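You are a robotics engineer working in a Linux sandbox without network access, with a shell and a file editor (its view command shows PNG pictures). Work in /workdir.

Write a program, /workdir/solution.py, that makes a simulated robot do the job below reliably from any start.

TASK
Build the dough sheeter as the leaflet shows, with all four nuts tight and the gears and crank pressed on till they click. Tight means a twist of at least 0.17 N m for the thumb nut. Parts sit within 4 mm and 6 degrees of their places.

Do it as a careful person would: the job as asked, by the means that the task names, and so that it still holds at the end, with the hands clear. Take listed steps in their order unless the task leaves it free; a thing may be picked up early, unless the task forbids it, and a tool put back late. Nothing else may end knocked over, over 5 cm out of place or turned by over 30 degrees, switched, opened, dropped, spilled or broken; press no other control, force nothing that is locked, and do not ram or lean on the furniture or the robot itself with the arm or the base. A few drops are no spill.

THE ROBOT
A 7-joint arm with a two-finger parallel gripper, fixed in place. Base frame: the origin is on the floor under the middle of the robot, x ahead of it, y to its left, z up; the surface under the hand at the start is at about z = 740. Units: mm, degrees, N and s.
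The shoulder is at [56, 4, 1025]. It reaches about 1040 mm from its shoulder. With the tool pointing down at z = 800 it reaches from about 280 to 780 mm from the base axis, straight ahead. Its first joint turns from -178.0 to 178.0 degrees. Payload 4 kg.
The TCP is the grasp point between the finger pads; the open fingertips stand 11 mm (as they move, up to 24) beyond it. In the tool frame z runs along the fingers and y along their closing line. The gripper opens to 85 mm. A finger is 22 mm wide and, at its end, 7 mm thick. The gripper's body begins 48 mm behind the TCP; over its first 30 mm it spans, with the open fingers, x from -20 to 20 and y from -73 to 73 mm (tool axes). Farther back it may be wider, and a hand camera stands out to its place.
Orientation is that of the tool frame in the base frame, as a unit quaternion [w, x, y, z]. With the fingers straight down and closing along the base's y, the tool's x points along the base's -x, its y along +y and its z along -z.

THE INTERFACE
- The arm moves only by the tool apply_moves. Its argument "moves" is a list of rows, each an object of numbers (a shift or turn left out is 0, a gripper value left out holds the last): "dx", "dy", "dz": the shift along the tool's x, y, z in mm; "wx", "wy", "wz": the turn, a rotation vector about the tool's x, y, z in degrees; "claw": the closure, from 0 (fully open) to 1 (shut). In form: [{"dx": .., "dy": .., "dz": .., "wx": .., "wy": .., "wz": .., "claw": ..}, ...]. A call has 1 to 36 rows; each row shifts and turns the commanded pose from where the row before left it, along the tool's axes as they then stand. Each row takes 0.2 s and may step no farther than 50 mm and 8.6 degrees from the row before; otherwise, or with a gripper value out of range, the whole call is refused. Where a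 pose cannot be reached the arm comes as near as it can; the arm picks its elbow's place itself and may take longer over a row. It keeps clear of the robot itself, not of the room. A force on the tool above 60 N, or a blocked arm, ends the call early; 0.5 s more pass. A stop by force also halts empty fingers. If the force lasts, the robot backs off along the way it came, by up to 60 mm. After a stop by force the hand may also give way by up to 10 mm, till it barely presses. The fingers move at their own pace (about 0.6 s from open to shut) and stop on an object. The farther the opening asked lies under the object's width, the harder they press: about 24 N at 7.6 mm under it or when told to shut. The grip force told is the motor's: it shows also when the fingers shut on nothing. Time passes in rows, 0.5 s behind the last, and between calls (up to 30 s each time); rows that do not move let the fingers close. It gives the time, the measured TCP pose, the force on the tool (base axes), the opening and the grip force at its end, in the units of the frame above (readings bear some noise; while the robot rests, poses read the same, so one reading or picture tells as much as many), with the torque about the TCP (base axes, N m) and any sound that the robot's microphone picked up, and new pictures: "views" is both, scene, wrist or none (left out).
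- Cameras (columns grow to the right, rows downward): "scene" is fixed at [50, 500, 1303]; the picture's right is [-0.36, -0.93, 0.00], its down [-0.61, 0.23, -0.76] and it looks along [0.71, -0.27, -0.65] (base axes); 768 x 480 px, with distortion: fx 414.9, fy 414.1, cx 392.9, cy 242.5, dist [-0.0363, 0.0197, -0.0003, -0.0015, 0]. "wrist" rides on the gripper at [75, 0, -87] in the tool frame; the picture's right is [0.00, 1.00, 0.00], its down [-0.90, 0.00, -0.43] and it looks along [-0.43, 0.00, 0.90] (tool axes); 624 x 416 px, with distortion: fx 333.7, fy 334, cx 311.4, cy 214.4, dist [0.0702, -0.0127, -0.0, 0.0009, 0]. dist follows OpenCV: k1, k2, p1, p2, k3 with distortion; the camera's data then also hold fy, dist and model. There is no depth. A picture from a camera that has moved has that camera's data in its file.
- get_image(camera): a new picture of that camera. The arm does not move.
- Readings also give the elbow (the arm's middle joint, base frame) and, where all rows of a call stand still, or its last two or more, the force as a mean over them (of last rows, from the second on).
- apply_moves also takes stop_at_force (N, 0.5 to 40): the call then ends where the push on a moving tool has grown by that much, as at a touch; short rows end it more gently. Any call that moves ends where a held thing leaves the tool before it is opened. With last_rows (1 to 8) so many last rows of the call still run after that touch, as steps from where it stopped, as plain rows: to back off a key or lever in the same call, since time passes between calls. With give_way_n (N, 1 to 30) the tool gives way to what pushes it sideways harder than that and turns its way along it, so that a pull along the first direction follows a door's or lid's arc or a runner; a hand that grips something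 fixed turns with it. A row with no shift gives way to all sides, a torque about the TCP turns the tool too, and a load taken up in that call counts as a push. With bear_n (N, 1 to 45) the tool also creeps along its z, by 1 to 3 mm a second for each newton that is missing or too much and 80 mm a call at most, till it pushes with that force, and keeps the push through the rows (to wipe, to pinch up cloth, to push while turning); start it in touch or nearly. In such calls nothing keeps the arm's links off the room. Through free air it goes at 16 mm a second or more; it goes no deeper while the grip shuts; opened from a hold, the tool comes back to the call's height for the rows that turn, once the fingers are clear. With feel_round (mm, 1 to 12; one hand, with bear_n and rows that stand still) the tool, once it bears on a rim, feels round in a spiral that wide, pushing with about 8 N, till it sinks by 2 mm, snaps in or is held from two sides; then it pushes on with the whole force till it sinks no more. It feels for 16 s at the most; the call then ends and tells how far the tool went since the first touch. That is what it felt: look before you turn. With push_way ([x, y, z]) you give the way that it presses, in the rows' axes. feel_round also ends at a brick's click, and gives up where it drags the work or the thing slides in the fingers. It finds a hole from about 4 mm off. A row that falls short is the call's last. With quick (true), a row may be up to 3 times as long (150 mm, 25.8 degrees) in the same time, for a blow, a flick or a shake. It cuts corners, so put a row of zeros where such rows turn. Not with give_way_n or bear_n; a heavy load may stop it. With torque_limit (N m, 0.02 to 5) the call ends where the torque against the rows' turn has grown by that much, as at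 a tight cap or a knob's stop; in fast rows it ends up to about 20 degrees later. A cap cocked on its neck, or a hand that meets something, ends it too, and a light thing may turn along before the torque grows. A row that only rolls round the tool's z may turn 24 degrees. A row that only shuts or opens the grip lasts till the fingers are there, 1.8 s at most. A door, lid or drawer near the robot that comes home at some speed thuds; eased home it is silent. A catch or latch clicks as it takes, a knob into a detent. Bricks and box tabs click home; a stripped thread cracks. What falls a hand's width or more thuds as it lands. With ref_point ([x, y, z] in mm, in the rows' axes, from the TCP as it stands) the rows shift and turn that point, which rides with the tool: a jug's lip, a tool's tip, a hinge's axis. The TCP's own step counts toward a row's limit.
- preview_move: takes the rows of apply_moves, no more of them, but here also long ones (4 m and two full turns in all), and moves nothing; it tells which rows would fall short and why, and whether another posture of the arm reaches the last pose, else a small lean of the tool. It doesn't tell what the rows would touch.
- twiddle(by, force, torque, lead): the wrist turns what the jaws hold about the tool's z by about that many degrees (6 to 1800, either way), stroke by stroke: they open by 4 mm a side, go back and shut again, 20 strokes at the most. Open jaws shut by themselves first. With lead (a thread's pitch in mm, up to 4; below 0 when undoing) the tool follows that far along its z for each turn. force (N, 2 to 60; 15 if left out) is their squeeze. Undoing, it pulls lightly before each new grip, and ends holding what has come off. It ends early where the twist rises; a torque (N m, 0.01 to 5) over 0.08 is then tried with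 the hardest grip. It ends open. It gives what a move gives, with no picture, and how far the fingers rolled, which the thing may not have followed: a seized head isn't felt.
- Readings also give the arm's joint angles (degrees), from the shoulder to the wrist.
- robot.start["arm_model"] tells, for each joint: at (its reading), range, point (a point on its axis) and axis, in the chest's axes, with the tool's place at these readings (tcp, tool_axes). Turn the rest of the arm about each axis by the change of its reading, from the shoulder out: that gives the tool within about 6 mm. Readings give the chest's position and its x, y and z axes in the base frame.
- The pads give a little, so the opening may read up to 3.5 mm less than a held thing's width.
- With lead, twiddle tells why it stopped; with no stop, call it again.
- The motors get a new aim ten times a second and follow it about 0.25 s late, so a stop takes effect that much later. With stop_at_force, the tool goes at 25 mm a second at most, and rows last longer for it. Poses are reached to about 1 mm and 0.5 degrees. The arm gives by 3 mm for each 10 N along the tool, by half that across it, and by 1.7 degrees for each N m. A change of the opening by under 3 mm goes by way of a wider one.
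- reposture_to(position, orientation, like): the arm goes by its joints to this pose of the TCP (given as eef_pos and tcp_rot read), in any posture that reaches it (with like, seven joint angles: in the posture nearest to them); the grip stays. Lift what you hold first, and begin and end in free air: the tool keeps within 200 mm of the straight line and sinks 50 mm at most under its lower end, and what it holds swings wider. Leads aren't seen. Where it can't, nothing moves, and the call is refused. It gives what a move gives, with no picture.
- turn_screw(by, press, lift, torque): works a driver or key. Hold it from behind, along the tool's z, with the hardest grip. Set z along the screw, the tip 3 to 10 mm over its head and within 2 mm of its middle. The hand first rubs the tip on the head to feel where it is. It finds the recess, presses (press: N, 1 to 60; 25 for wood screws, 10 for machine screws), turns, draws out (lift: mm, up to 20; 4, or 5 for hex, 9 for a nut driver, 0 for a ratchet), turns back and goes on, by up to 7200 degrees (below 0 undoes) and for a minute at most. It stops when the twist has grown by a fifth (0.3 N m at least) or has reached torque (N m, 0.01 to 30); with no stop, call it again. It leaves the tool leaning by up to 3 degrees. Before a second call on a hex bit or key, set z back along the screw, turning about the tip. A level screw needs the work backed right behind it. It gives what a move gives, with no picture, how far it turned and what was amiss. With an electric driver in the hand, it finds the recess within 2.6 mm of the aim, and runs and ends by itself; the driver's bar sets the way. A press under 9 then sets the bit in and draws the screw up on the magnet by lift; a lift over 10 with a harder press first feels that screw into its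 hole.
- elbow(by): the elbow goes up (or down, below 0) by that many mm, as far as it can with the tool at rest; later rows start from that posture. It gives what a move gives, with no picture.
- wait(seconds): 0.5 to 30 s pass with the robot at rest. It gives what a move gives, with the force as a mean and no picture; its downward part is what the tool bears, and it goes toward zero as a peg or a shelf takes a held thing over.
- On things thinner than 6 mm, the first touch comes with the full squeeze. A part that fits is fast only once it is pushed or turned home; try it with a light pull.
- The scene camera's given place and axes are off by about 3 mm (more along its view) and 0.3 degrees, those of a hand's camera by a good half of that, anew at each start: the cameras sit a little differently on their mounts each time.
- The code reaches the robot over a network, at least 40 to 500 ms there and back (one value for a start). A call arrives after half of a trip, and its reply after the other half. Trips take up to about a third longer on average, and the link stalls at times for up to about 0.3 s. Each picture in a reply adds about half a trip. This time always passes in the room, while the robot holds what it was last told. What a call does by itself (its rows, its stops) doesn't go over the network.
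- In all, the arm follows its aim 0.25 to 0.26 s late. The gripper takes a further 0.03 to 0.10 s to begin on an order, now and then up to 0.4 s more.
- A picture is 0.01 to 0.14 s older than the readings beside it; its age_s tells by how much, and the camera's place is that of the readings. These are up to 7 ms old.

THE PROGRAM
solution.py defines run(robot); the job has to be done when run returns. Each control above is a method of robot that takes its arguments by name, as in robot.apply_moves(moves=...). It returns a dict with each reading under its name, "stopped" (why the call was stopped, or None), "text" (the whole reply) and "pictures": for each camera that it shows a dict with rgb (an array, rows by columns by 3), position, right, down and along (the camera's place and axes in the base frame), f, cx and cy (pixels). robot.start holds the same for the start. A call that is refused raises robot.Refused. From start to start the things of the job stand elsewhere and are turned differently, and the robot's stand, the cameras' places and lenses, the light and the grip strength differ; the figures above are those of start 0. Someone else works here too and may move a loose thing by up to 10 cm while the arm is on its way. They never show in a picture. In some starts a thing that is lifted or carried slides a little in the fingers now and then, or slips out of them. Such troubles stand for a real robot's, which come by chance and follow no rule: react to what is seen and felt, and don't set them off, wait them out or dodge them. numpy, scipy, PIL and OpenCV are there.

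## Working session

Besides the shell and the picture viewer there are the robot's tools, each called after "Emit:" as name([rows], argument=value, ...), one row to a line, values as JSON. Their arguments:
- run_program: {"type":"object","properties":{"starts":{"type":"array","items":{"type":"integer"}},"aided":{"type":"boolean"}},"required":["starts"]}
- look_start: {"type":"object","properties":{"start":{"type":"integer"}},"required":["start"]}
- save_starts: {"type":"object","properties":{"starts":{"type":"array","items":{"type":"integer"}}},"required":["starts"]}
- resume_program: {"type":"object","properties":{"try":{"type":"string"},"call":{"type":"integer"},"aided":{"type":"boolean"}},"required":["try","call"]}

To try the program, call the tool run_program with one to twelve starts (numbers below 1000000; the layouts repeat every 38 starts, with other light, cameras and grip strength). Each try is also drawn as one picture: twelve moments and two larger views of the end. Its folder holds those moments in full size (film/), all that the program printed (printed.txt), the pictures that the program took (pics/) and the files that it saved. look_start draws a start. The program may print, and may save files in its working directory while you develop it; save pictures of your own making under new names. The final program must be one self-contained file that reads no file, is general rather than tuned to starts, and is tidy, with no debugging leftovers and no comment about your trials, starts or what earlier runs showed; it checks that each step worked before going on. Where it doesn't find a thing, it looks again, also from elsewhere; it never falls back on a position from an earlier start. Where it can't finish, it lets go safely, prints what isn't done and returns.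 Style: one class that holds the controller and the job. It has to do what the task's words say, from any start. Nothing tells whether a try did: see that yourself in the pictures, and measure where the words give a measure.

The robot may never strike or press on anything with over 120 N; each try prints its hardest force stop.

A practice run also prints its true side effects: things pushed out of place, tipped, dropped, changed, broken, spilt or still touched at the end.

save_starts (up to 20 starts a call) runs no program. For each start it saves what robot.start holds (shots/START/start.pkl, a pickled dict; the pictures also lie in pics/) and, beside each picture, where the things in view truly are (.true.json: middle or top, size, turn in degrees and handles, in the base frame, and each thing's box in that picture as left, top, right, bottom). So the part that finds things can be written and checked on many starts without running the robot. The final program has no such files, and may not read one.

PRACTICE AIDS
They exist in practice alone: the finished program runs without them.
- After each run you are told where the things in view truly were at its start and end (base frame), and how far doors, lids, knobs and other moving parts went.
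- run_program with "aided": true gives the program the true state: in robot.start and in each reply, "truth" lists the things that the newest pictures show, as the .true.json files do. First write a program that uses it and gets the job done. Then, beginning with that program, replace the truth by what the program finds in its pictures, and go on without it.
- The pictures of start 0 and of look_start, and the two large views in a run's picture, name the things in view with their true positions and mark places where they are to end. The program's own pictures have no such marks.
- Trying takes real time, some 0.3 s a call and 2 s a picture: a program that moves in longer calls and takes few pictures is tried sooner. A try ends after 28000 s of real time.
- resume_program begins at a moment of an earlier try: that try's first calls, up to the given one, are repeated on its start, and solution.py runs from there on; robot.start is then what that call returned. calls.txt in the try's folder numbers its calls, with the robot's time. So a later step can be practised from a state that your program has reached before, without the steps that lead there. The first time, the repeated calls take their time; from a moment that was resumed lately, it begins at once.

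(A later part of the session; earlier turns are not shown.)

Emit:
run_program(starts=[39,18,19,21,22,23,24,25,27,28,30,96])

```text
start 39: the program ran to its end; ended at 1132 s after 480 calls; force stops 0; side effects: none; picture: runs/019_start39/film.png
truly, at the start (base frame, mm): sheeter base middle [540.0, 132.0, 821.0], turned -95.0 degrees; slotted cheek middle [584.0, 311.0, 800.0], turned -98.0 degrees; cap bar middle [734.0, 448.0, 748.0], turned 102.0 degrees; low bronze bearing middle [665.0, 664.0, 750.0], turned 150.0 degrees; gap block middle [377.0, 644.0, 761.0], turned -130.0 degrees; top bearing middle [370.0, 432.0, 757.0], turned -178.0 degrees; slotted cheek middle [599.0, 409.0, 800.0], turned -103.0 degrees; cap bar middle [441.0, 339.0, 748.0], turned -87.0 degrees; low bronze bearing middle [641.0, 563.0, 750.0], turned -165.0 degrees; gap block middle [394.0, 236.0, 761.0], turned 75.0 degrees; top bearing middle [703.0, 180.0, 757.0], turned -72.0 degrees; white roller middle [560.0, -188.0, 766.0], turned -180.0 degrees; steel roller middle [631.0, -195.0, 766.0], turned 180.0 degrees; feed bridge middle [439.0, -240.0, 785.0], turned -100.0 degrees; thumb nut middle [513.0, 453.0, 748.0], turned 134.0 degrees; thumb nut middle [431.0, 428.0, 748.0], turned 112.0 degrees
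truly, at the end (base frame, mm): sheeter base middle [540.0, 132.0, 821.0], turned -95.0 degrees; slotted cheek middle [576.0, 211.0, 817.0], turned -94.0 degrees; cap bar middle [562.0, 48.0, 885.0], turned 85.0 degrees; gap block middle [562.0, 48.0, 820.0], turned 85.0 degrees; top bearing middle [562.0, 48.0, 859.0], turned 85.0 degrees; slotted cheek middle [562.0, 48.0, 817.0], turned -95.0 degrees; cap bar middle [575.0, 211.0, 885.0], turned -95.0 degrees; low bronze bearing middle [576.0, 212.0, 789.0], turned 85.0 degrees; gap block middle [576.0, 212.0, 820.0], turned 85.0 degrees; top bearing middle [576.0, 212.0, 859.0], turned -95.0 degrees; white roller middle [568.0, 124.0, 799.0], turned -5.0 degrees; steel roller middle [569.0, 115.0, 842.0], turned 175.0 degrees; feed bridge middle [503.0, 136.0, 793.0], turned -95.0 degrees; thumb nut middle [546.0, 214.0, 901.0], turned 100.0 degrees; thumb nut middle [431.0, 428.0, 748.0], turned 112.0 degrees; thumb nut middle [338.0, 508.0, 748.0], turned 109.0 degrees
step 20 real 1846 10:cap bar slipped out; 12:thumb nut slipped out; 17:black gear slipped out

start 18: the program ran to its end; ended at 2378 s after 855 calls; force stops 0; side effects: none; picture: runs/019_start18/film.png
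truly, at the start (base frame, mm): sheeter base middle [507.0, 129.0, 821.0], turned 136.0 degrees; slotted cheek middle [552.0, 307.0, 800.0], turned -98.0 degrees; cap bar middle [622.0, 523.0, 748.0], turned -131.0 degrees; low bronze bearing middle [340.0, 614.0, 750.0], turned -26.0 degrees; gap block middle [315.0, 241.0, 761.0], turned 148.0 degrees; top bearing middle [316.0, 367.0, 757.0], turned -128.0 degrees; slotted cheek middle [474.0, 423.0, 800.0], turned -99.0 degrees; cap bar middle [724.0, 501.0, 748.0], turned 35.0 degrees; low bronze bearing middle [378.0, 445.0, 750.0], turned -175.0 degrees; gap block middle [431.0, 478.0, 761.0], turned -86.0 degrees; top bearing middle [597.0, 393.0, 757.0], turned -151.0 degrees; white roller middle [510.0, -188.0, 766.0], turned -180.0 degrees; steel roller middle [582.0, -195.0, 766.0], turned 180.0 degrees; feed bridge middle [373.0, -201.0, 785.0], turned -144.0 degrees; thumb nut middle [390.0, 303.0, 748.0], turned -96.0 degrees; thumb nut middle [383.0, 368.0, 748.0], turned -166.0 degrees
truly, at the end (base frame, mm): sheeter base middle [507.0, 129.0, 821.0], turned 136.0 degrees; slotted cheek middle [546.0, 51.0, 817.0], turned 136.0 degrees; cap bar middle [546.0, 51.0, 885.0], turned 136.0 degrees; top bearing middle [547.0, 51.0, 859.0], turned 136.0 degrees; slotted cheek middle [429.0, 166.0, 817.0], turned 136.0 degrees; cap bar middle [428.0, 165.0, 885.0], turned 136.0 degrees; top bearing middle [429.0, 166.0, 859.0], turned 136.0 degrees; white roller middle [483.0, 113.0, 799.0], turned -134.0 degrees; steel roller middle [477.0, 119.0, 842.0], turned 46.0 degrees; feed bridge middle [328.0, -39.0, 772.0], turned -21.0 degrees; thumb nut middle [567.0, 74.0, 901.0], turned -162.0 degrees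; thumb nut middle [383.0, 368.0, 748.0], turned -166.0 degrees; thumb nut middle [439.0, 554.0, 748.0], turned 98.0 degrees; thumb nut middle [548.0, 667.0, 748.0], turned 79.0 degrees; white gear middle [412.0, 181.0, 799.0], turned -134.0 degrees; black gear middle [412.0, 181.0, 842.0], turned 46.0 degrees
Stopped, as no feed bridge is in sight. Not mounted: thumb nut, thumb nut, thumb nut, feed bridge
step 19 real 3219 2:short 3.6; 3:bronze bearing slipped out; 5:slid; 8:top bearing slipped out; 16:white gear slipped out; 16:slid; 19:feed bridge slipped out; 19:no feed bridge is in sight; 19:no feed bridge is in sight; 19:no feed bridge is in sight; 19:no feed bridge is in sight

start 19: the program ran to its end; ended at 1672 s after 647 calls; force stops 0; side effects: none; picture: runs/019_start19/film.png
truly, at the start (base frame, mm): sheeter base middle [547.0, 169.0, 821.0], turned 176.0 degrees; slotted cheek middle [557.0, 339.0, 800.0], turned -87.0 degrees; cap bar middle [734.0, 468.0, 748.0], turned 52.0 degrees; low bronze bearing middle [537.0, 590.0, 750.0], turned 143.0 degrees; gap block middle [353.0, 384.0, 761.0], turned 77.0 degrees; top bearing middle [329.0, 462.0, 757.0], turned 35.0 degrees; slotted cheek middle [520.0, 437.0, 800.0], turned -69.0 degrees; cap bar middle [427.0, 589.0, 748.0], turned 145.0 degrees; low bronze bearing middle [457.0, 314.0, 750.0], turned 116.0 degrees; gap block middle [370.0, 280.0, 761.0], turned -6.0 degrees; top bearing middle [404.0, 456.0, 757.0], turned 141.0 degrees; white roller middle [510.0, -138.0, 766.0], turned -180.0 degrees; steel roller middle [582.0, -145.0, 766.0], turned 180.0 degrees; feed bridge middle [351.0, -155.0, 785.0], turned -15.0 degrees; thumb nut middle [505.0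, 495.0, 748.0], turned -104.0 degrees; thumb nut middle [261.0, 461.0, 748.0], turned 177.0 degrees
truly, at the end (base frame, mm): sheeter base middle [547.0, 169.0, 821.0], turned 176.0 degrees; slotted cheek middle [627.0, 134.0, 817.0], turned 175.0 degrees; cap bar middle [627.0, 134.0, 885.0], turned 176.0 degrees; low bronze bearing middle [463.0, 147.0, 789.0], turned 176.0 degrees; gap block middle [463.0, 147.0, 820.0], turned 176.0 degrees; top bearing middle [463.0, 147.0, 859.0], turned -5.0 degrees; slotted cheek middle [463.0, 147.0, 817.0], turned 176.0 degrees; cap bar middle [413.0, 210.0, 748.0], turned 164.0 degrees; low bronze bearing middle [627.0, 134.0, 789.0], turned 175.0 degrees; gap block middle [627.0, 134.0, 820.0], turned -4.0 degrees; top bearing middle [627.0, 134.0, 859.0], turned 175.0 degrees; white roller middle [538.0, 141.0, 799.0], turned 85.0 degrees; steel roller middle [529.0, 142.0, 842.0], turned -95.0 degrees; feed bridge middle [351.0, -155.0, 785.0], turned -15.0 degrees; thumb nut middle [505.0, 495.0, 748.0], turned -104.0 degrees; thumb nut middle [261.0, 461.0, 748.0], turned 177.0 degrees
Stopped, as no cap bar is in sight. Not mounted: cap bar, thumb nut, thumb nut, thumb nut, thumb nut, white gear, black gear, crank, feed bridge
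step 11 real 2112 0:cheek slipped out; 4:white roller slipped out; 7:steel roller slipped out; 7:steel roller slipped out; 11:cap bar slipped out; 11:there is no grip on cap bar; 11:no cap bar is in sight; 11:no cap bar is in sight; 11:no cap bar is in sight; 11:no cap bar is in sight

start 21: the program ran to its end; ended at 1516 s after 618 calls; force stops 0; side effects: none; picture: runs/019_start21/film.png
truly, at the start (base frame, mm): sheeter base middle [401.0, 132.0, 821.0], turned -93.0 degrees; slotted cheek middle [419.0, 295.0, 800.0], turned -126.0 degrees; cap bar middle [500.0, 664.0, 748.0], turned -93.0 degrees; low bronze bearing middle [234.0, 241.0, 750.0], turned 141.0 degrees; gap block middle [329.0, 483.0, 761.0], turned 12.0 degrees; top bearing middle [270.0, 695.0, 757.0], turned -113.0 degrees; slotted cheek middle [524.0, 376.0, 800.0], turned -99.0 degrees; cap bar middle [535.0, 575.0, 748.0], turned -126.0 degrees; low bronze bearing middle [447.0, 449.0, 750.0], turned 37.0 degrees; gap block middle [373.0, 384.0, 761.0], turned -72.0 degrees; top bearing middle [544.0, 227.0, 757.0], turned -135.0 degrees; white roller middle [460.0, -138.0, 766.0], turned -180.0 degrees; steel roller middle [531.0, -145.0, 766.0], turned 180.0 degrees; feed bridge middle [330.0, -202.0, 785.0], turned -169.0 degrees; thumb nut middle [496.0, 319.0, 748.0], turned 94.0 degrees; thumb nut middle [643.0, 513.0, 748.0], turned 21.0 degrees
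truly, at the end (base frame, mm): sheeter base middle [401.0, 132.0, 821.0], turned -93.0 degrees; slotted cheek middle [433.0, 213.0, 817.0], turned -93.0 degrees; cap bar middle [425.0, 49.0, 885.0], turned -93.0 degrees; low bronze bearing middle [433.0, 213.0, 789.0], turned 87.0 degrees; gap block middle [426.0, 50.0, 820.0], turned -93.0 degrees; top bearing middle [426.0, 49.0, 859.0], turned 87.0 degrees; slotted cheek middle [426.0, 49.0, 817.0], turned -93.0 degrees; cap bar middle [434.0, 213.0, 885.0], turned 87.0 degrees; gap block middle [433.0, 213.0, 820.0], turned -93.0 degrees; top bearing middle [433.0, 213.0, 859.0], turned -93.0 degrees; white roller middle [429.0, 125.0, 799.0], turned 177.0 degrees; steel roller middle [429.0, 117.0, 842.0], turned 177.0 degrees; feed bridge middle [364.0, 135.0, 793.0], turned -93.0 degrees; thumb nut middle [404.0, 214.0, 901.0], turned 58.0 degrees; thumb nut middle [643.0, 513.0, 748.0], turned 21.0 degrees; thumb nut middle [318.0, 542.0, 748.0], turned 99.0 degrees
step 20 real 2245 4:white roller slipped out; 4:slid; 6:gap block slipped out; 9:top bearing slipped out; 12:thumb nut slipped out; 18:crank slipped out

start 22: the program ran to its end; ended at 1255 s after 612 calls; force stops 0; side effects: none; picture: runs/019_start22/film.png
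truly, at the start (base frame, mm): sheeter base middle [525.0, 101.0, 821.0], turned 158.0 degrees; slotted cheek middle [461.0, 341.0, 800.0], turned -112.0 degrees; cap bar middle [435.0, 497.0, 748.0], turned 73.0 degrees; low bronze bearing middle [344.0, 347.0, 750.0], turned -4.0 degrees; gap block middle [342.0, 236.0, 761.0], turned -161.0 degrees; top bearing middle [266.0, 130.0, 757.0], turned 172.0 degrees; slotted cheek middle [511.0, 258.0, 800.0], turned -96.0 degrees; cap bar middle [755.0, 388.0, 748.0], turned -168.0 degrees; low bronze bearing middle [408.0, 273.0, 750.0], turned -163.0 degrees; gap block middle [439.0, 432.0, 761.0], turned 51.0 degrees; top bearing middle [316.0, 430.0, 757.0], turned 81.0 degrees; white roller middle [510.0, -188.0, 766.0], turned -180.0 degrees; steel roller middle [582.0, -195.0, 766.0], turned 180.0 degrees; feed bridge middle [379.0, -235.0, 785.0], turned 47.0 degrees; thumb nut middle [578.0, 341.0, 748.0], turned 26.0 degrees; thumb nut middle [402.0, 637.0, 748.0], turned 28.0 degrees
truly, at the end (base frame, mm): sheeter base middle [525.0, 101.0, 821.0], turned 158.0 degrees; slotted cheek middle [438.0, 105.0, 817.0], turned 158.0 degrees; cap bar middle [590.0, 44.0, 885.0], turned 158.0 degrees; low bronze bearing middle [439.0, 105.0, 789.0], turned -22.0 degrees; gap block middle [590.0, 43.0, 820.0], turned 159.0 degrees; top bearing middle [591.0, 44.0, 859.0], turned 158.0 degrees; slotted cheek middle [591.0, 43.0, 817.0], turned 158.0 degrees; cap bar middle [557.0, 203.0, 759.0], turned -179.0 degrees; low bronze bearing middle [590.0, 44.0, 789.0], turned -22.0 degrees; gap block middle [438.0, 105.0, 820.0], turned 158.0 degrees; top bearing middle [438.0, 105.0, 859.0], turned 158.0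 degrees; white roller middle [508.0, 77.0, 799.0], turned 68.0 degrees; steel roller middle [500.0, 80.0, 842.0], turned 68.0 degrees; feed bridge middle [379.0, -235.0, 785.0], turned 47.0 degrees; thumb nut middle [578.0, 341.0, 748.0], turned 26.0 degrees; thumb nut middle [402.0, 637.0, 748.0], turned 28.0 degrees
Stopped, as no cap bar is in sight. Not mounted: cap bar, thumb nut, thumb nut, thumb nut, thumb nut, white gear, black gear, crank, feed bridge
step 11 real 1746 2:fingers missed bronze bearing; 2:bronze bearing is not where it was; 10:cap bar slipped out; 11:no cap bar is in sight; 11:no cap bar is in sight; 11:no cap bar is in sight; 11:no cap bar is in sight

start 23: the program ran to its end; ended at 1421 s after 662 calls; force stops 0; side effects: none; picture: runs/019_start23/film.png
truly, at the start (base frame, mm): sheeter base middle [448.0, 118.0, 821.0], turned -6.0 degrees; slotted cheek middle [479.0, 244.0, 800.0], turned -93.0 degrees; cap bar middle [585.0, 526.0, 748.0], turned -6.0 degrees; low bronze bearing middle [354.0, 422.0, 750.0], turned -50.0 degrees; gap block middle [317.0, 273.0, 761.0], turned 149.0 degrees; top bearing middle [438.0, 667.0, 757.0], turned -148.0 degrees; slotted cheek middle [538.0, 377.0, 800.0], turned -80.0 degrees; cap bar middle [491.0, 594.0, 748.0], turned 67.0 degrees; low bronze bearing middle [445.0, 333.0, 750.0], turned -61.0 degrees; gap block middle [299.0, 343.0, 761.0], turned 60.0 degrees; top bearing middle [265.0, 218.0, 757.0], turned -86.0 degrees; white roller middle [460.0, -138.0, 766.0], turned -180.0 degrees; steel roller middle [532.0, -145.0, 766.0], turned 180.0 degrees; feed bridge middle [286.0, -232.0, 785.0], turned -26.0 degrees; thumb nut middle [296.0, 450.0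, 748.0], turned 166.0 degrees; thumb nut middle [478.0, 505.0, 748.0], turned 176.0 degrees
truly, at the end (base frame, mm): sheeter base middle [448.0, 118.0, 821.0], turned -6.0 degrees; slotted cheek middle [369.0, 155.0, 817.0], turned 174.0 degrees; cap bar middle [418.0, 220.0, 760.0], turned -6.0 degrees; low bronze bearing middle [534.0, 138.0, 789.0], turned -6.0 degrees; gap block middle [369.0, 155.0, 820.0], turned 174.0 degrees; top bearing middle [533.0, 138.0, 859.0], turned 174.0 degrees; slotted cheek middle [533.0, 139.0, 817.0], turned 174.0 degrees; cap bar middle [370.0, 155.0, 885.0], turned -5.0 degrees; low bronze bearing middle [369.0, 155.0, 789.0], turned -6.0 degrees; gap block middle [533.0, 139.0, 820.0], turned 174.0 degrees; top bearing middle [369.0, 155.0, 859.0], turned -6.0 degrees; white roller middle [461.0, 146.0, 799.0], turned -96.0 degrees; steel roller middle [467.0, 145.0, 842.0], turned 84.0 degrees; feed bridge middle [286.0, -232.0, 785.0], turned -26.0 degrees; thumb nut middle [296.0, 450.0, 748.0], turned 166.0 degrees; thumb nut middle [478.0, 505.0, 748.0], turned 176.0 degrees
Stopped, as no cap bar is in sight. Not mounted: cap bar, thumb nut, thumb nut, thumb nut, thumb nut, white gear, black gear, crank, feed bridge
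step 11 real 1918 1:slid; 3:bronze bearing slipped out; 6:slid; 7:steel roller slipped out; 8:top bearing slipped out; 10:cap bar slipped out; 11:no cap bar is in sight; 11:no cap bar is in sight; 11:no cap bar is in sight; 11:no cap bar is in sight

start 24: the program ran to its end; ended at 1413 s after 574 calls; force stops 0; side effects: none; picture: runs/019_start24/film.png
truly, at the start (base frame, mm): sheeter base middle [456.0, 143.0, 821.0], turned 17.0 degrees; slotted cheek middle [528.0, 297.0, 800.0], turned -115.0 degrees; cap bar middle [444.0, 412.0, 748.0], turned -170.0 degrees; low bronze bearing middle [367.0, 506.0, 750.0], turned 153.0 degrees; gap block middle [647.0, 105.0, 761.0], turned 161.0 degrees; top bearing middle [523.0, 406.0, 757.0], turned -80.0 degrees; slotted cheek middle [675.0, 300.0, 800.0], turned -77.0 degrees; cap bar middle [479.0, 630.0, 748.0], turned 3.0 degrees; low bronze bearing middle [589.0, 596.0, 750.0], turned 58.0 degrees; gap block middle [426.0, 319.0, 761.0], turned 153.0 degrees; top bearing middle [356.0, 569.0, 757.0], turned -179.0 degrees; white roller middle [560.0, -188.0, 766.0], turned -180.0 degrees; steel roller middle [631.0, -195.0, 766.0], turned 180.0 degrees; feed bridge middle [441.0, -279.0, 785.0], turned 64.0 degrees; thumb nut middle [364.0, 333.0, 748.0], turned -11.0 degrees; thumb nut middle [415.0, 592.0, 748.0], turned -31.0 degrees
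truly, at the end (base frame, mm): sheeter base middle [456.0, 143.0, 821.0], turned 17.0 degrees; slotted cheek middle [369.0, 145.0, 817.0], turned -163.0 degrees; cap bar middle [370.0, 146.0, 885.0], turned -163.0 degrees; gap block middle [526.0, 194.0, 820.0], turned -163.0 degrees; top bearing middle [369.0, 145.0, 859.0], turned 17.0 degrees; slotted cheek middle [526.0, 194.0, 817.0], turned -163.0 degrees; cap bar middle [525.0, 194.0, 885.0], turned 18.0 degrees; gap block middle [369.0, 145.0, 820.0], turned -163.0 degrees; top bearing middle [526.0, 194.0, 859.0], turned -163.0 degrees; white roller middle [454.0, 171.0, 799.0], turned 107.0 degrees; steel roller middle [461.0, 174.0, 842.0], turned -73.0 degrees; feed bridge middle [468.0, 107.0, 793.0], turned 17.0 degrees; thumb nut middle [378.0, 117.0, 901.0], turned -88.0 degrees; thumb nut middle [415.0, 592.0, 748.0], turned -31.0 degrees; thumb nut middle [640.0, 411.0, 748.0], turned 173.0 degrees; thumb nut middle [599.0, 486.0, 748.0], turned 84.0 degrees
step 20 real 2175 8:top bearing slipped out; 9:top bearing slipped out; 12:thumb nut slipped out; 17:black gear slipped out; 18:crank slipped out; 18:crank slipped out; 19:feed bridge slipped out

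start 25: the program ran to its end; ended at 1555 s after 585 calls; force stops 0; side effects: none; picture: runs/019_start25/film.png
truly, at the start (base frame, mm): sheeter base middle [423.0, 129.0, 821.0], turned -92.0 degrees; slotted cheek middle [601.0, 324.0, 800.0], turned -94.0 degrees; cap bar middle [678.0, 428.0, 748.0], turned -1.0 degrees; low bronze bearing middle [429.0, 494.0, 750.0], turned 55.0 degrees; gap block middle [568.0, 91.0, 761.0], turned -141.0 degrees; top bearing middle [422.0, 277.0, 757.0], turned 60.0 degrees; slotted cheek middle [607.0, 408.0, 800.0], turned -102.0 degrees; cap bar middle [468.0, 425.0, 748.0], turned 81.0 degrees; low bronze bearing middle [480.0, 607.0, 750.0], turned 70.0 degrees; gap block middle [759.0, 530.0, 761.0], turned 56.0 degrees; top bearing middle [430.0, 371.0, 757.0], turned -176.0 degrees; white roller middle [560.0, -188.0, 766.0], turned -180.0 degrees; steel roller middle [632.0, -195.0, 766.0], turned 180.0 degrees; feed bridge middle [393.0, -290.0, 785.0], turned -94.0 degrees; thumb nut middle [341.0, 541.0, 748.0], turned -27.0 degrees; thumb nut middle [524.0, 541.0, 748.0], turned -103.0 degrees
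truly, at the end (base frame, mm): sheeter base middle [423.0, 129.0, 821.0], turned -92.0 degrees; slotted cheek middle [455.0, 210.0, 817.0], turned -92.0 degrees; cap bar middle [449.0, 46.0, 885.0], turned -92.0 degrees; low bronze bearing middle [455.0, 210.0, 789.0], turned 88.0 degrees; gap block middle [455.0, 210.0, 820.0], turned -92.0 degrees; top bearing middle [456.0, 210.0, 859.0], turned -92.0 degrees; slotted cheek middle [448.0, 46.0, 817.0], turned -92.0 degrees; cap bar middle [455.0, 210.0, 885.0], turned 87.0 degrees; top bearing middle [449.0, 47.0, 859.0], turned 88.0 degrees; white roller middle [451.0, 122.0, 799.0], turned -2.0 degrees; steel roller middle [452.0, 114.0, 842.0], turned 178.0 degrees; feed bridge middle [386.0, 131.0, 793.0], turned -92.0 degrees; thumb nut middle [341.0, 541.0, 748.0], turned -27.0 degrees; thumb nut middle [524.0, 541.0, 748.0], turned -103.0 degrees; thumb nut middle [369.0, 374.0, 748.0], turned 88.0 degrees; thumb nut middle [425.0, 211.0, 901.0], turned 55.0 degrees
step 20 real 2251 4:white roller slipped out; 5:gap block slipped out; 7:slid; 10:cap bar slipped out; 11:cap bar slipped out; 11:cap bar is not where it was; 17:black gear slipped out

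start 27: the program ran to its end; ended at 898 s after 415 calls; force stops 0; side effects: none; picture: runs/019_start27/film.png
truly, at the start (base frame, mm): sheeter base middle [543.0, 180.0, 821.0], turned 70.0 degrees; slotted cheek middle [623.0, 348.0, 800.0], turned -71.0 degrees; cap bar middle [441.0, 567.0, 748.0], turned -85.0 degrees; low bronze bearing middle [291.0, 350.0, 750.0], turned -24.0 degrees; gap block middle [456.0, 347.0, 761.0], turned 25.0 degrees; top bearing middle [351.0, 347.0, 757.0], turned -154.0 degrees; slotted cheek middle [484.0, 464.0, 800.0], turned -88.0 degrees; cap bar middle [648.0, 539.0, 748.0], turned -6.0 degrees; low bronze bearing middle [384.0, 240.0, 750.0], turned 177.0 degrees; gap block middle [304.0, 531.0, 761.0], turned 131.0 degrees; top bearing middle [319.0, 232.0, 757.0], turned -25.0 degrees; white roller middle [510.0, -138.0, 766.0], turned -180.0 degrees; steel roller middle [582.0, -145.0, 766.0], turned 180.0 degrees; feed bridge middle [350.0, -232.0, 785.0], turned 144.0 degrees; thumb nut middle [313.0, 654.0, 748.0], turned -160.0 degrees; thumb nut middle [529.0, 579.0, 748.0], turned 131.0 degrees
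truly, at the end (base frame, mm): sheeter base middle [543.0, 181.0, 821.0], turned 70.0 degrees; slotted cheek middle [488.0, 114.0, 817.0], turned -110.0 degrees; cap bar middle [545.0, 267.0, 885.0], turned -110.0 degrees; low bronze bearing middle [544.0, 268.0, 789.0], turned -110.0 degrees; gap block middle [488.0, 113.0, 820.0], turned -110.0 degrees; top bearing middle [544.0, 268.0, 859.0], turned -110.0 degrees; slotted cheek middle [544.0, 268.0, 817.0], turned -110.0 degrees; cap bar middle [489.0, 114.0, 885.0], turned 70.0 degrees; gap block middle [544.0, 268.0, 820.0], turned 70.0 degrees; top bearing middle [488.0, 114.0, 859.0], turned -110.0 degrees; white roller middle [519.0, 198.0, 799.0], turned -20.0 degrees; steel roller middle [521.0, 206.0, 842.0], turned -20.0 degrees; feed bridge middle [350.0, -232.0, 785.0], turned 144.0 degrees; thumb nut middle [313.0, 654.0, 748.0], turned -160.0 degrees; thumb nut middle [529.0, 579.0, 748.0], turned 131.0 degrees; thumb nut middle [359.0, 624.0, 748.0], turned 4.0 degrees
Stopped, as the thumb nut is not where it was. Not mounted: thumb nut, thumb nut, thumb nut, thumb nut, white gear, black gear, crank, feed bridge
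step 12 real 1287 9:top bearing slipped out; 11:cap bar is not where it was; 11:cap bar slipped out; 12:thumb nut is not where it was; 12:thumb nut is not where it was; 12:thumb nut is not where it was; 12:thumb nut is not where it was

start 28: the program ran to its end; ended at 537 s after 227 calls; force stops 0; side effects: none; picture: runs/019_start28/film.png
truly, at the start (base frame, mm): sheeter base middle [459.0, 138.0, 821.0], turned 137.0 degrees; slotted cheek middle [552.0, 310.0, 800.0], turned -97.0 degrees; cap bar middle [538.0, 469.0, 748.0], turned 172.0 degrees; low bronze bearing middle [414.0, 332.0, 750.0], turned -73.0 degrees; gap block middle [371.0, 381.0, 761.0], turned 93.0 degrees; top bearing middle [288.0, 460.0, 757.0], turned -114.0 degrees; slotted cheek middle [570.0, 359.0, 800.0], turned -78.0 degrees; cap bar middle [710.0, 503.0, 748.0], turned 60.0 degrees; low bronze bearing middle [359.0, 439.0, 750.0], turned 93.0 degrees; gap block middle [411.0, 649.0, 761.0], turned -171.0 degrees; top bearing middle [467.0, 452.0, 757.0], turned 152.0 degrees; white roller middle [510.0, -188.0, 766.0], turned -180.0 degrees; steel roller middle [582.0, -195.0, 766.0], turned 180.0 degrees; feed bridge middle [406.0, -252.0, 785.0], turned 71.0 degrees; thumb nut middle [293.0, 362.0, 748.0], turned -51.0 degrees; thumb nut middle [487.0, 365.0, 748.0], turned -68.0 degrees
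truly, at the end (base frame, mm): sheeter base middle [459.0, 138.0, 821.0], turned 137.0 degrees; slotted cheek middle [499.0, 62.0, 817.0], turned 137.0 degrees; cap bar middle [538.0, 469.0, 748.0], turned 172.0 degrees; low bronze bearing middle [499.0, 62.0, 789.0], turned -43.0 degrees; gap block middle [500.0, 63.0, 820.0], turned 137.0 degrees; top bearing middle [288.0, 460.0, 757.0], turned -114.0 degrees; slotted cheek middle [378.0, 173.0, 817.0], turned 137.0 degrees; cap bar middle [710.0, 503.0, 748.0], turned 60.0 degrees; low bronze bearing middle [379.0, 174.0, 789.0], turned 137.0 degrees; gap block middle [379.0, 173.0, 820.0], turned 137.0 degrees; top bearing middle [467.0, 452.0, 757.0], turned 152.0 degrees; white roller middle [434.0, 123.0, 799.0], turned -133.0 degrees; steel roller middle [382.0, -95.0, 760.0], turned 52.0 degrees; feed bridge middle [406.0, -253.0, 785.0], turned 72.0 degrees; thumb nut middle [293.0, 362.0, 748.0], turned -51.0 degrees; thumb nut middle [487.0, 365.0, 748.0], turned -68.0 degrees
Stopped, as there is no grip on the steel roller. Not mounted: steel roller, top bearing, top bearing, cap bar, cap bar, thumb nut, thumb nut, thumb nut, thumb nut, white gear, black gear, crank, feed bridge
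step 7 real 769 1:slid; 7:steel roller slipped out; 7:there is no grip on steel roller; 7:there is no grip on steel roller; 7:there is no grip on steel roller; 7:there is no grip on steel roller

start 30: the program ran to its end; ended at 334 s after 132 calls; force stops 0; side effects: none; picture: runs/019_start30/film.png
truly, at the start (base frame, mm): sheeter base middle [529.0, 157.0, 821.0], turned -91.0 degrees; slotted cheek middle [683.0, 242.0, 800.0], turned -48.0 degrees; cap bar middle [374.0, 494.0, 748.0], turned -77.0 degrees; low bronze bearing middle [557.0, 484.0, 750.0], turned 144.0 degrees; gap block middle [405.0, 110.0, 761.0], turned -175.0 degrees; top bearing middle [321.0, 330.0, 757.0], turned -19.0 degrees; slotted cheek middle [504.0, 317.0, 800.0], turned -89.0 degrees; cap bar middle [435.0, 629.0, 748.0], turned 21.0 degrees; low bronze bearing middle [357.0, 56.0, 750.0], turned 173.0 degrees; gap block middle [593.0, 387.0, 761.0], turned 74.0 degrees; top bearing middle [399.0, 396.0, 757.0], turned -157.0 degrees; white roller middle [560.0, -188.0, 766.0], turned -180.0 degrees; steel roller middle [632.0, -195.0, 766.0], turned 180.0 degrees; feed bridge middle [633.0, -11.0, 785.0], turned 10.0 degrees; thumb nut middle [493.0, 492.0, 748.0], turned -124.0 degrees; thumb nut middle [660.0, 357.0, 748.0], turned -24.0 degrees
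truly, at the end (base frame, mm): sheeter base middle [529.0, 157.0, 821.0], turned -91.0 degrees; slotted cheek middle [556.0, 74.0, 817.0], turned 88.0 degrees; cap bar middle [374.0, 494.0, 748.0], turned -77.0 degrees; low bronze bearing middle [560.0, 238.0, 789.0], turned 88.0 degrees; gap block middle [405.0, 110.0, 761.0], turned -175.0 degrees; top bearing middle [321.0, 330.0, 757.0], turned -19.0 degrees; slotted cheek middle [560.0, 238.0, 817.0], turned -91.0 degrees; cap bar middle [435.0, 629.0, 748.0], turned 21.0 degrees; low bronze bearing middle [556.0, 74.0, 789.0], turned 88.0 degrees; gap block middle [593.0, 387.0, 761.0], turned 74.0 degrees; top bearing middle [399.0, 396.0, 757.0], turned -157.0 degrees; white roller middle [560.0, -188.0, 766.0], turned -180.0 degrees; steel roller middle [632.0, -195.0, 766.0], turned 180.0 degrees; feed bridge middle [633.0, -11.0, 785.0], turned 10.0 degrees; thumb nut middle [493.0, 492.0, 748.0], turned -124.0 degrees; thumb nut middle [660.0, 357.0, 748.0], turned -24.0 degrees
Stopped, as no bronze bearing is in sight. Not mounted: bronze bearing, white roller, gap block, gap block, steel roller, top bearing, top bearing, cap bar, cap bar, thumb nut, thumb nut, thumb nut, thumb nut, white gear, black gear, crank, feed bridge
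step 3 real 457 3:bronze bearing slipped out; 3:short 3.0; 3:fingers missed bronze bearing; 3:no bronze bearing is in sight; 3:no bronze bearing is in sight; 3:no bronze bearing is in sight; 3:no bronze bearing is in sight

start 96: the program ran to its end; ended at 1053 s after 453 calls; force stops 0; side effects: none; picture: runs/019_start96/film.png
truly, at the start (base frame, mm): sheeter base middle [378.0, 40.0, 821.0], turned 174.0 degrees; slotted cheek middle [589.0, 179.0, 800.0], turned -92.0 degrees; cap bar middle [460.0, 397.0, 748.0], turned -7.0 degrees; low bronze bearing middle [380.0, 430.0, 750.0], turned 38.0 degrees; gap block middle [402.0, 352.0, 761.0], turned 40.0 degrees; top bearing middle [389.0, 218.0, 757.0], turned 100.0 degrees; slotted cheek middle [586.0, 269.0, 800.0], turned -125.0 degrees; cap bar middle [561.0, 553.0, 748.0], turned 58.0 degrees; low bronze bearing middle [252.0, 376.0, 750.0], turned -16.0 degrees; gap block middle [262.0, 252.0, 761.0], turned 88.0 degrees; top bearing middle [307.0, 393.0, 757.0], turned -164.0 degrees; white roller middle [460.0, -288.0, 766.0], turned -180.0 degrees; steel roller middle [532.0, -295.0, 766.0], turned 180.0 degrees; feed bridge middle [339.0, -386.0, 785.0], turned 133.0 degrees; thumb nut middle [305.0, 189.0, 748.0], turned -48.0 degrees; thumb nut middle [445.0, 496.0, 748.0], turned -103.0 degrees
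truly, at the end (base frame, mm): sheeter base middle [404.0, 54.0, 821.0], turned -179.0 degrees; slotted cheek middle [487.0, 27.0, 817.0], turned -179.0 degrees; cap bar middle [460.0, 397.0, 748.0], turned -7.0 degrees; low bronze bearing middle [322.0, 24.0, 789.0], turned 1.0 degrees; gap block middle [428.0, 76.0, 770.0], turned 18.0 degrees; top bearing middle [389.0, 218.0, 757.0], turned 100.0 degrees; slotted cheek middle [322.0, 24.0, 817.0], turned -179.0 degrees; cap bar middle [561.0, 553.0, 748.0], turned 58.0 degrees; low bronze bearing middle [487.0, 27.0, 789.0], turned 1.0 degrees; gap block middle [487.0, 27.0, 820.0], turned -179.0 degrees; top bearing middle [307.0, 393.0, 757.0], turned -164.0 degrees; white roller middle [398.0, 25.0, 799.0], turned 91.0 degrees; steel roller middle [532.0, -295.0, 766.0], turned 180.0 degrees; feed bridge middle [339.0, -386.0, 785.0], turned 133.0 degrees; thumb nut middle [305.0, 189.0, 748.0], turned -48.0 degrees; thumb nut middle [445.0, 496.0, 748.0], turned -103.0 degrees
Stopped, as no gap block is in sight. Not mounted: gap block, steel roller, top bearing, top bearing, cap bar, cap bar, thumb nut, thumb nut, thumb nut, thumb nut, white gear, black gear, crank, feed bridge
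step 6 real 1318 6:gap block slipped out; 6:there is no grip on gap block; 6:no gap block is in sight; 6:no gap block is in sight; 6:no gap block is in sight; 6:no gap block is in sight
```

```bash
cd /workdir; ls; wc -l src/*.py
```

```text
dev.py
geo.py
kin.py
lib0.py
lib1.py
log.txt
make.py
pics
runs
shots
solution.py
src
src_v1
src_v2
src_v3
start0
tmp
vis.py
   20 src/0_head.py
  192 src/a_geom.py
  149 src/b_parts.py
  343 src/c_see.py
  269 src/d_arm.py
  204 src/e_look.py
  531 src/f_job.py
   70 src/z_dev.py
 1778 total
```

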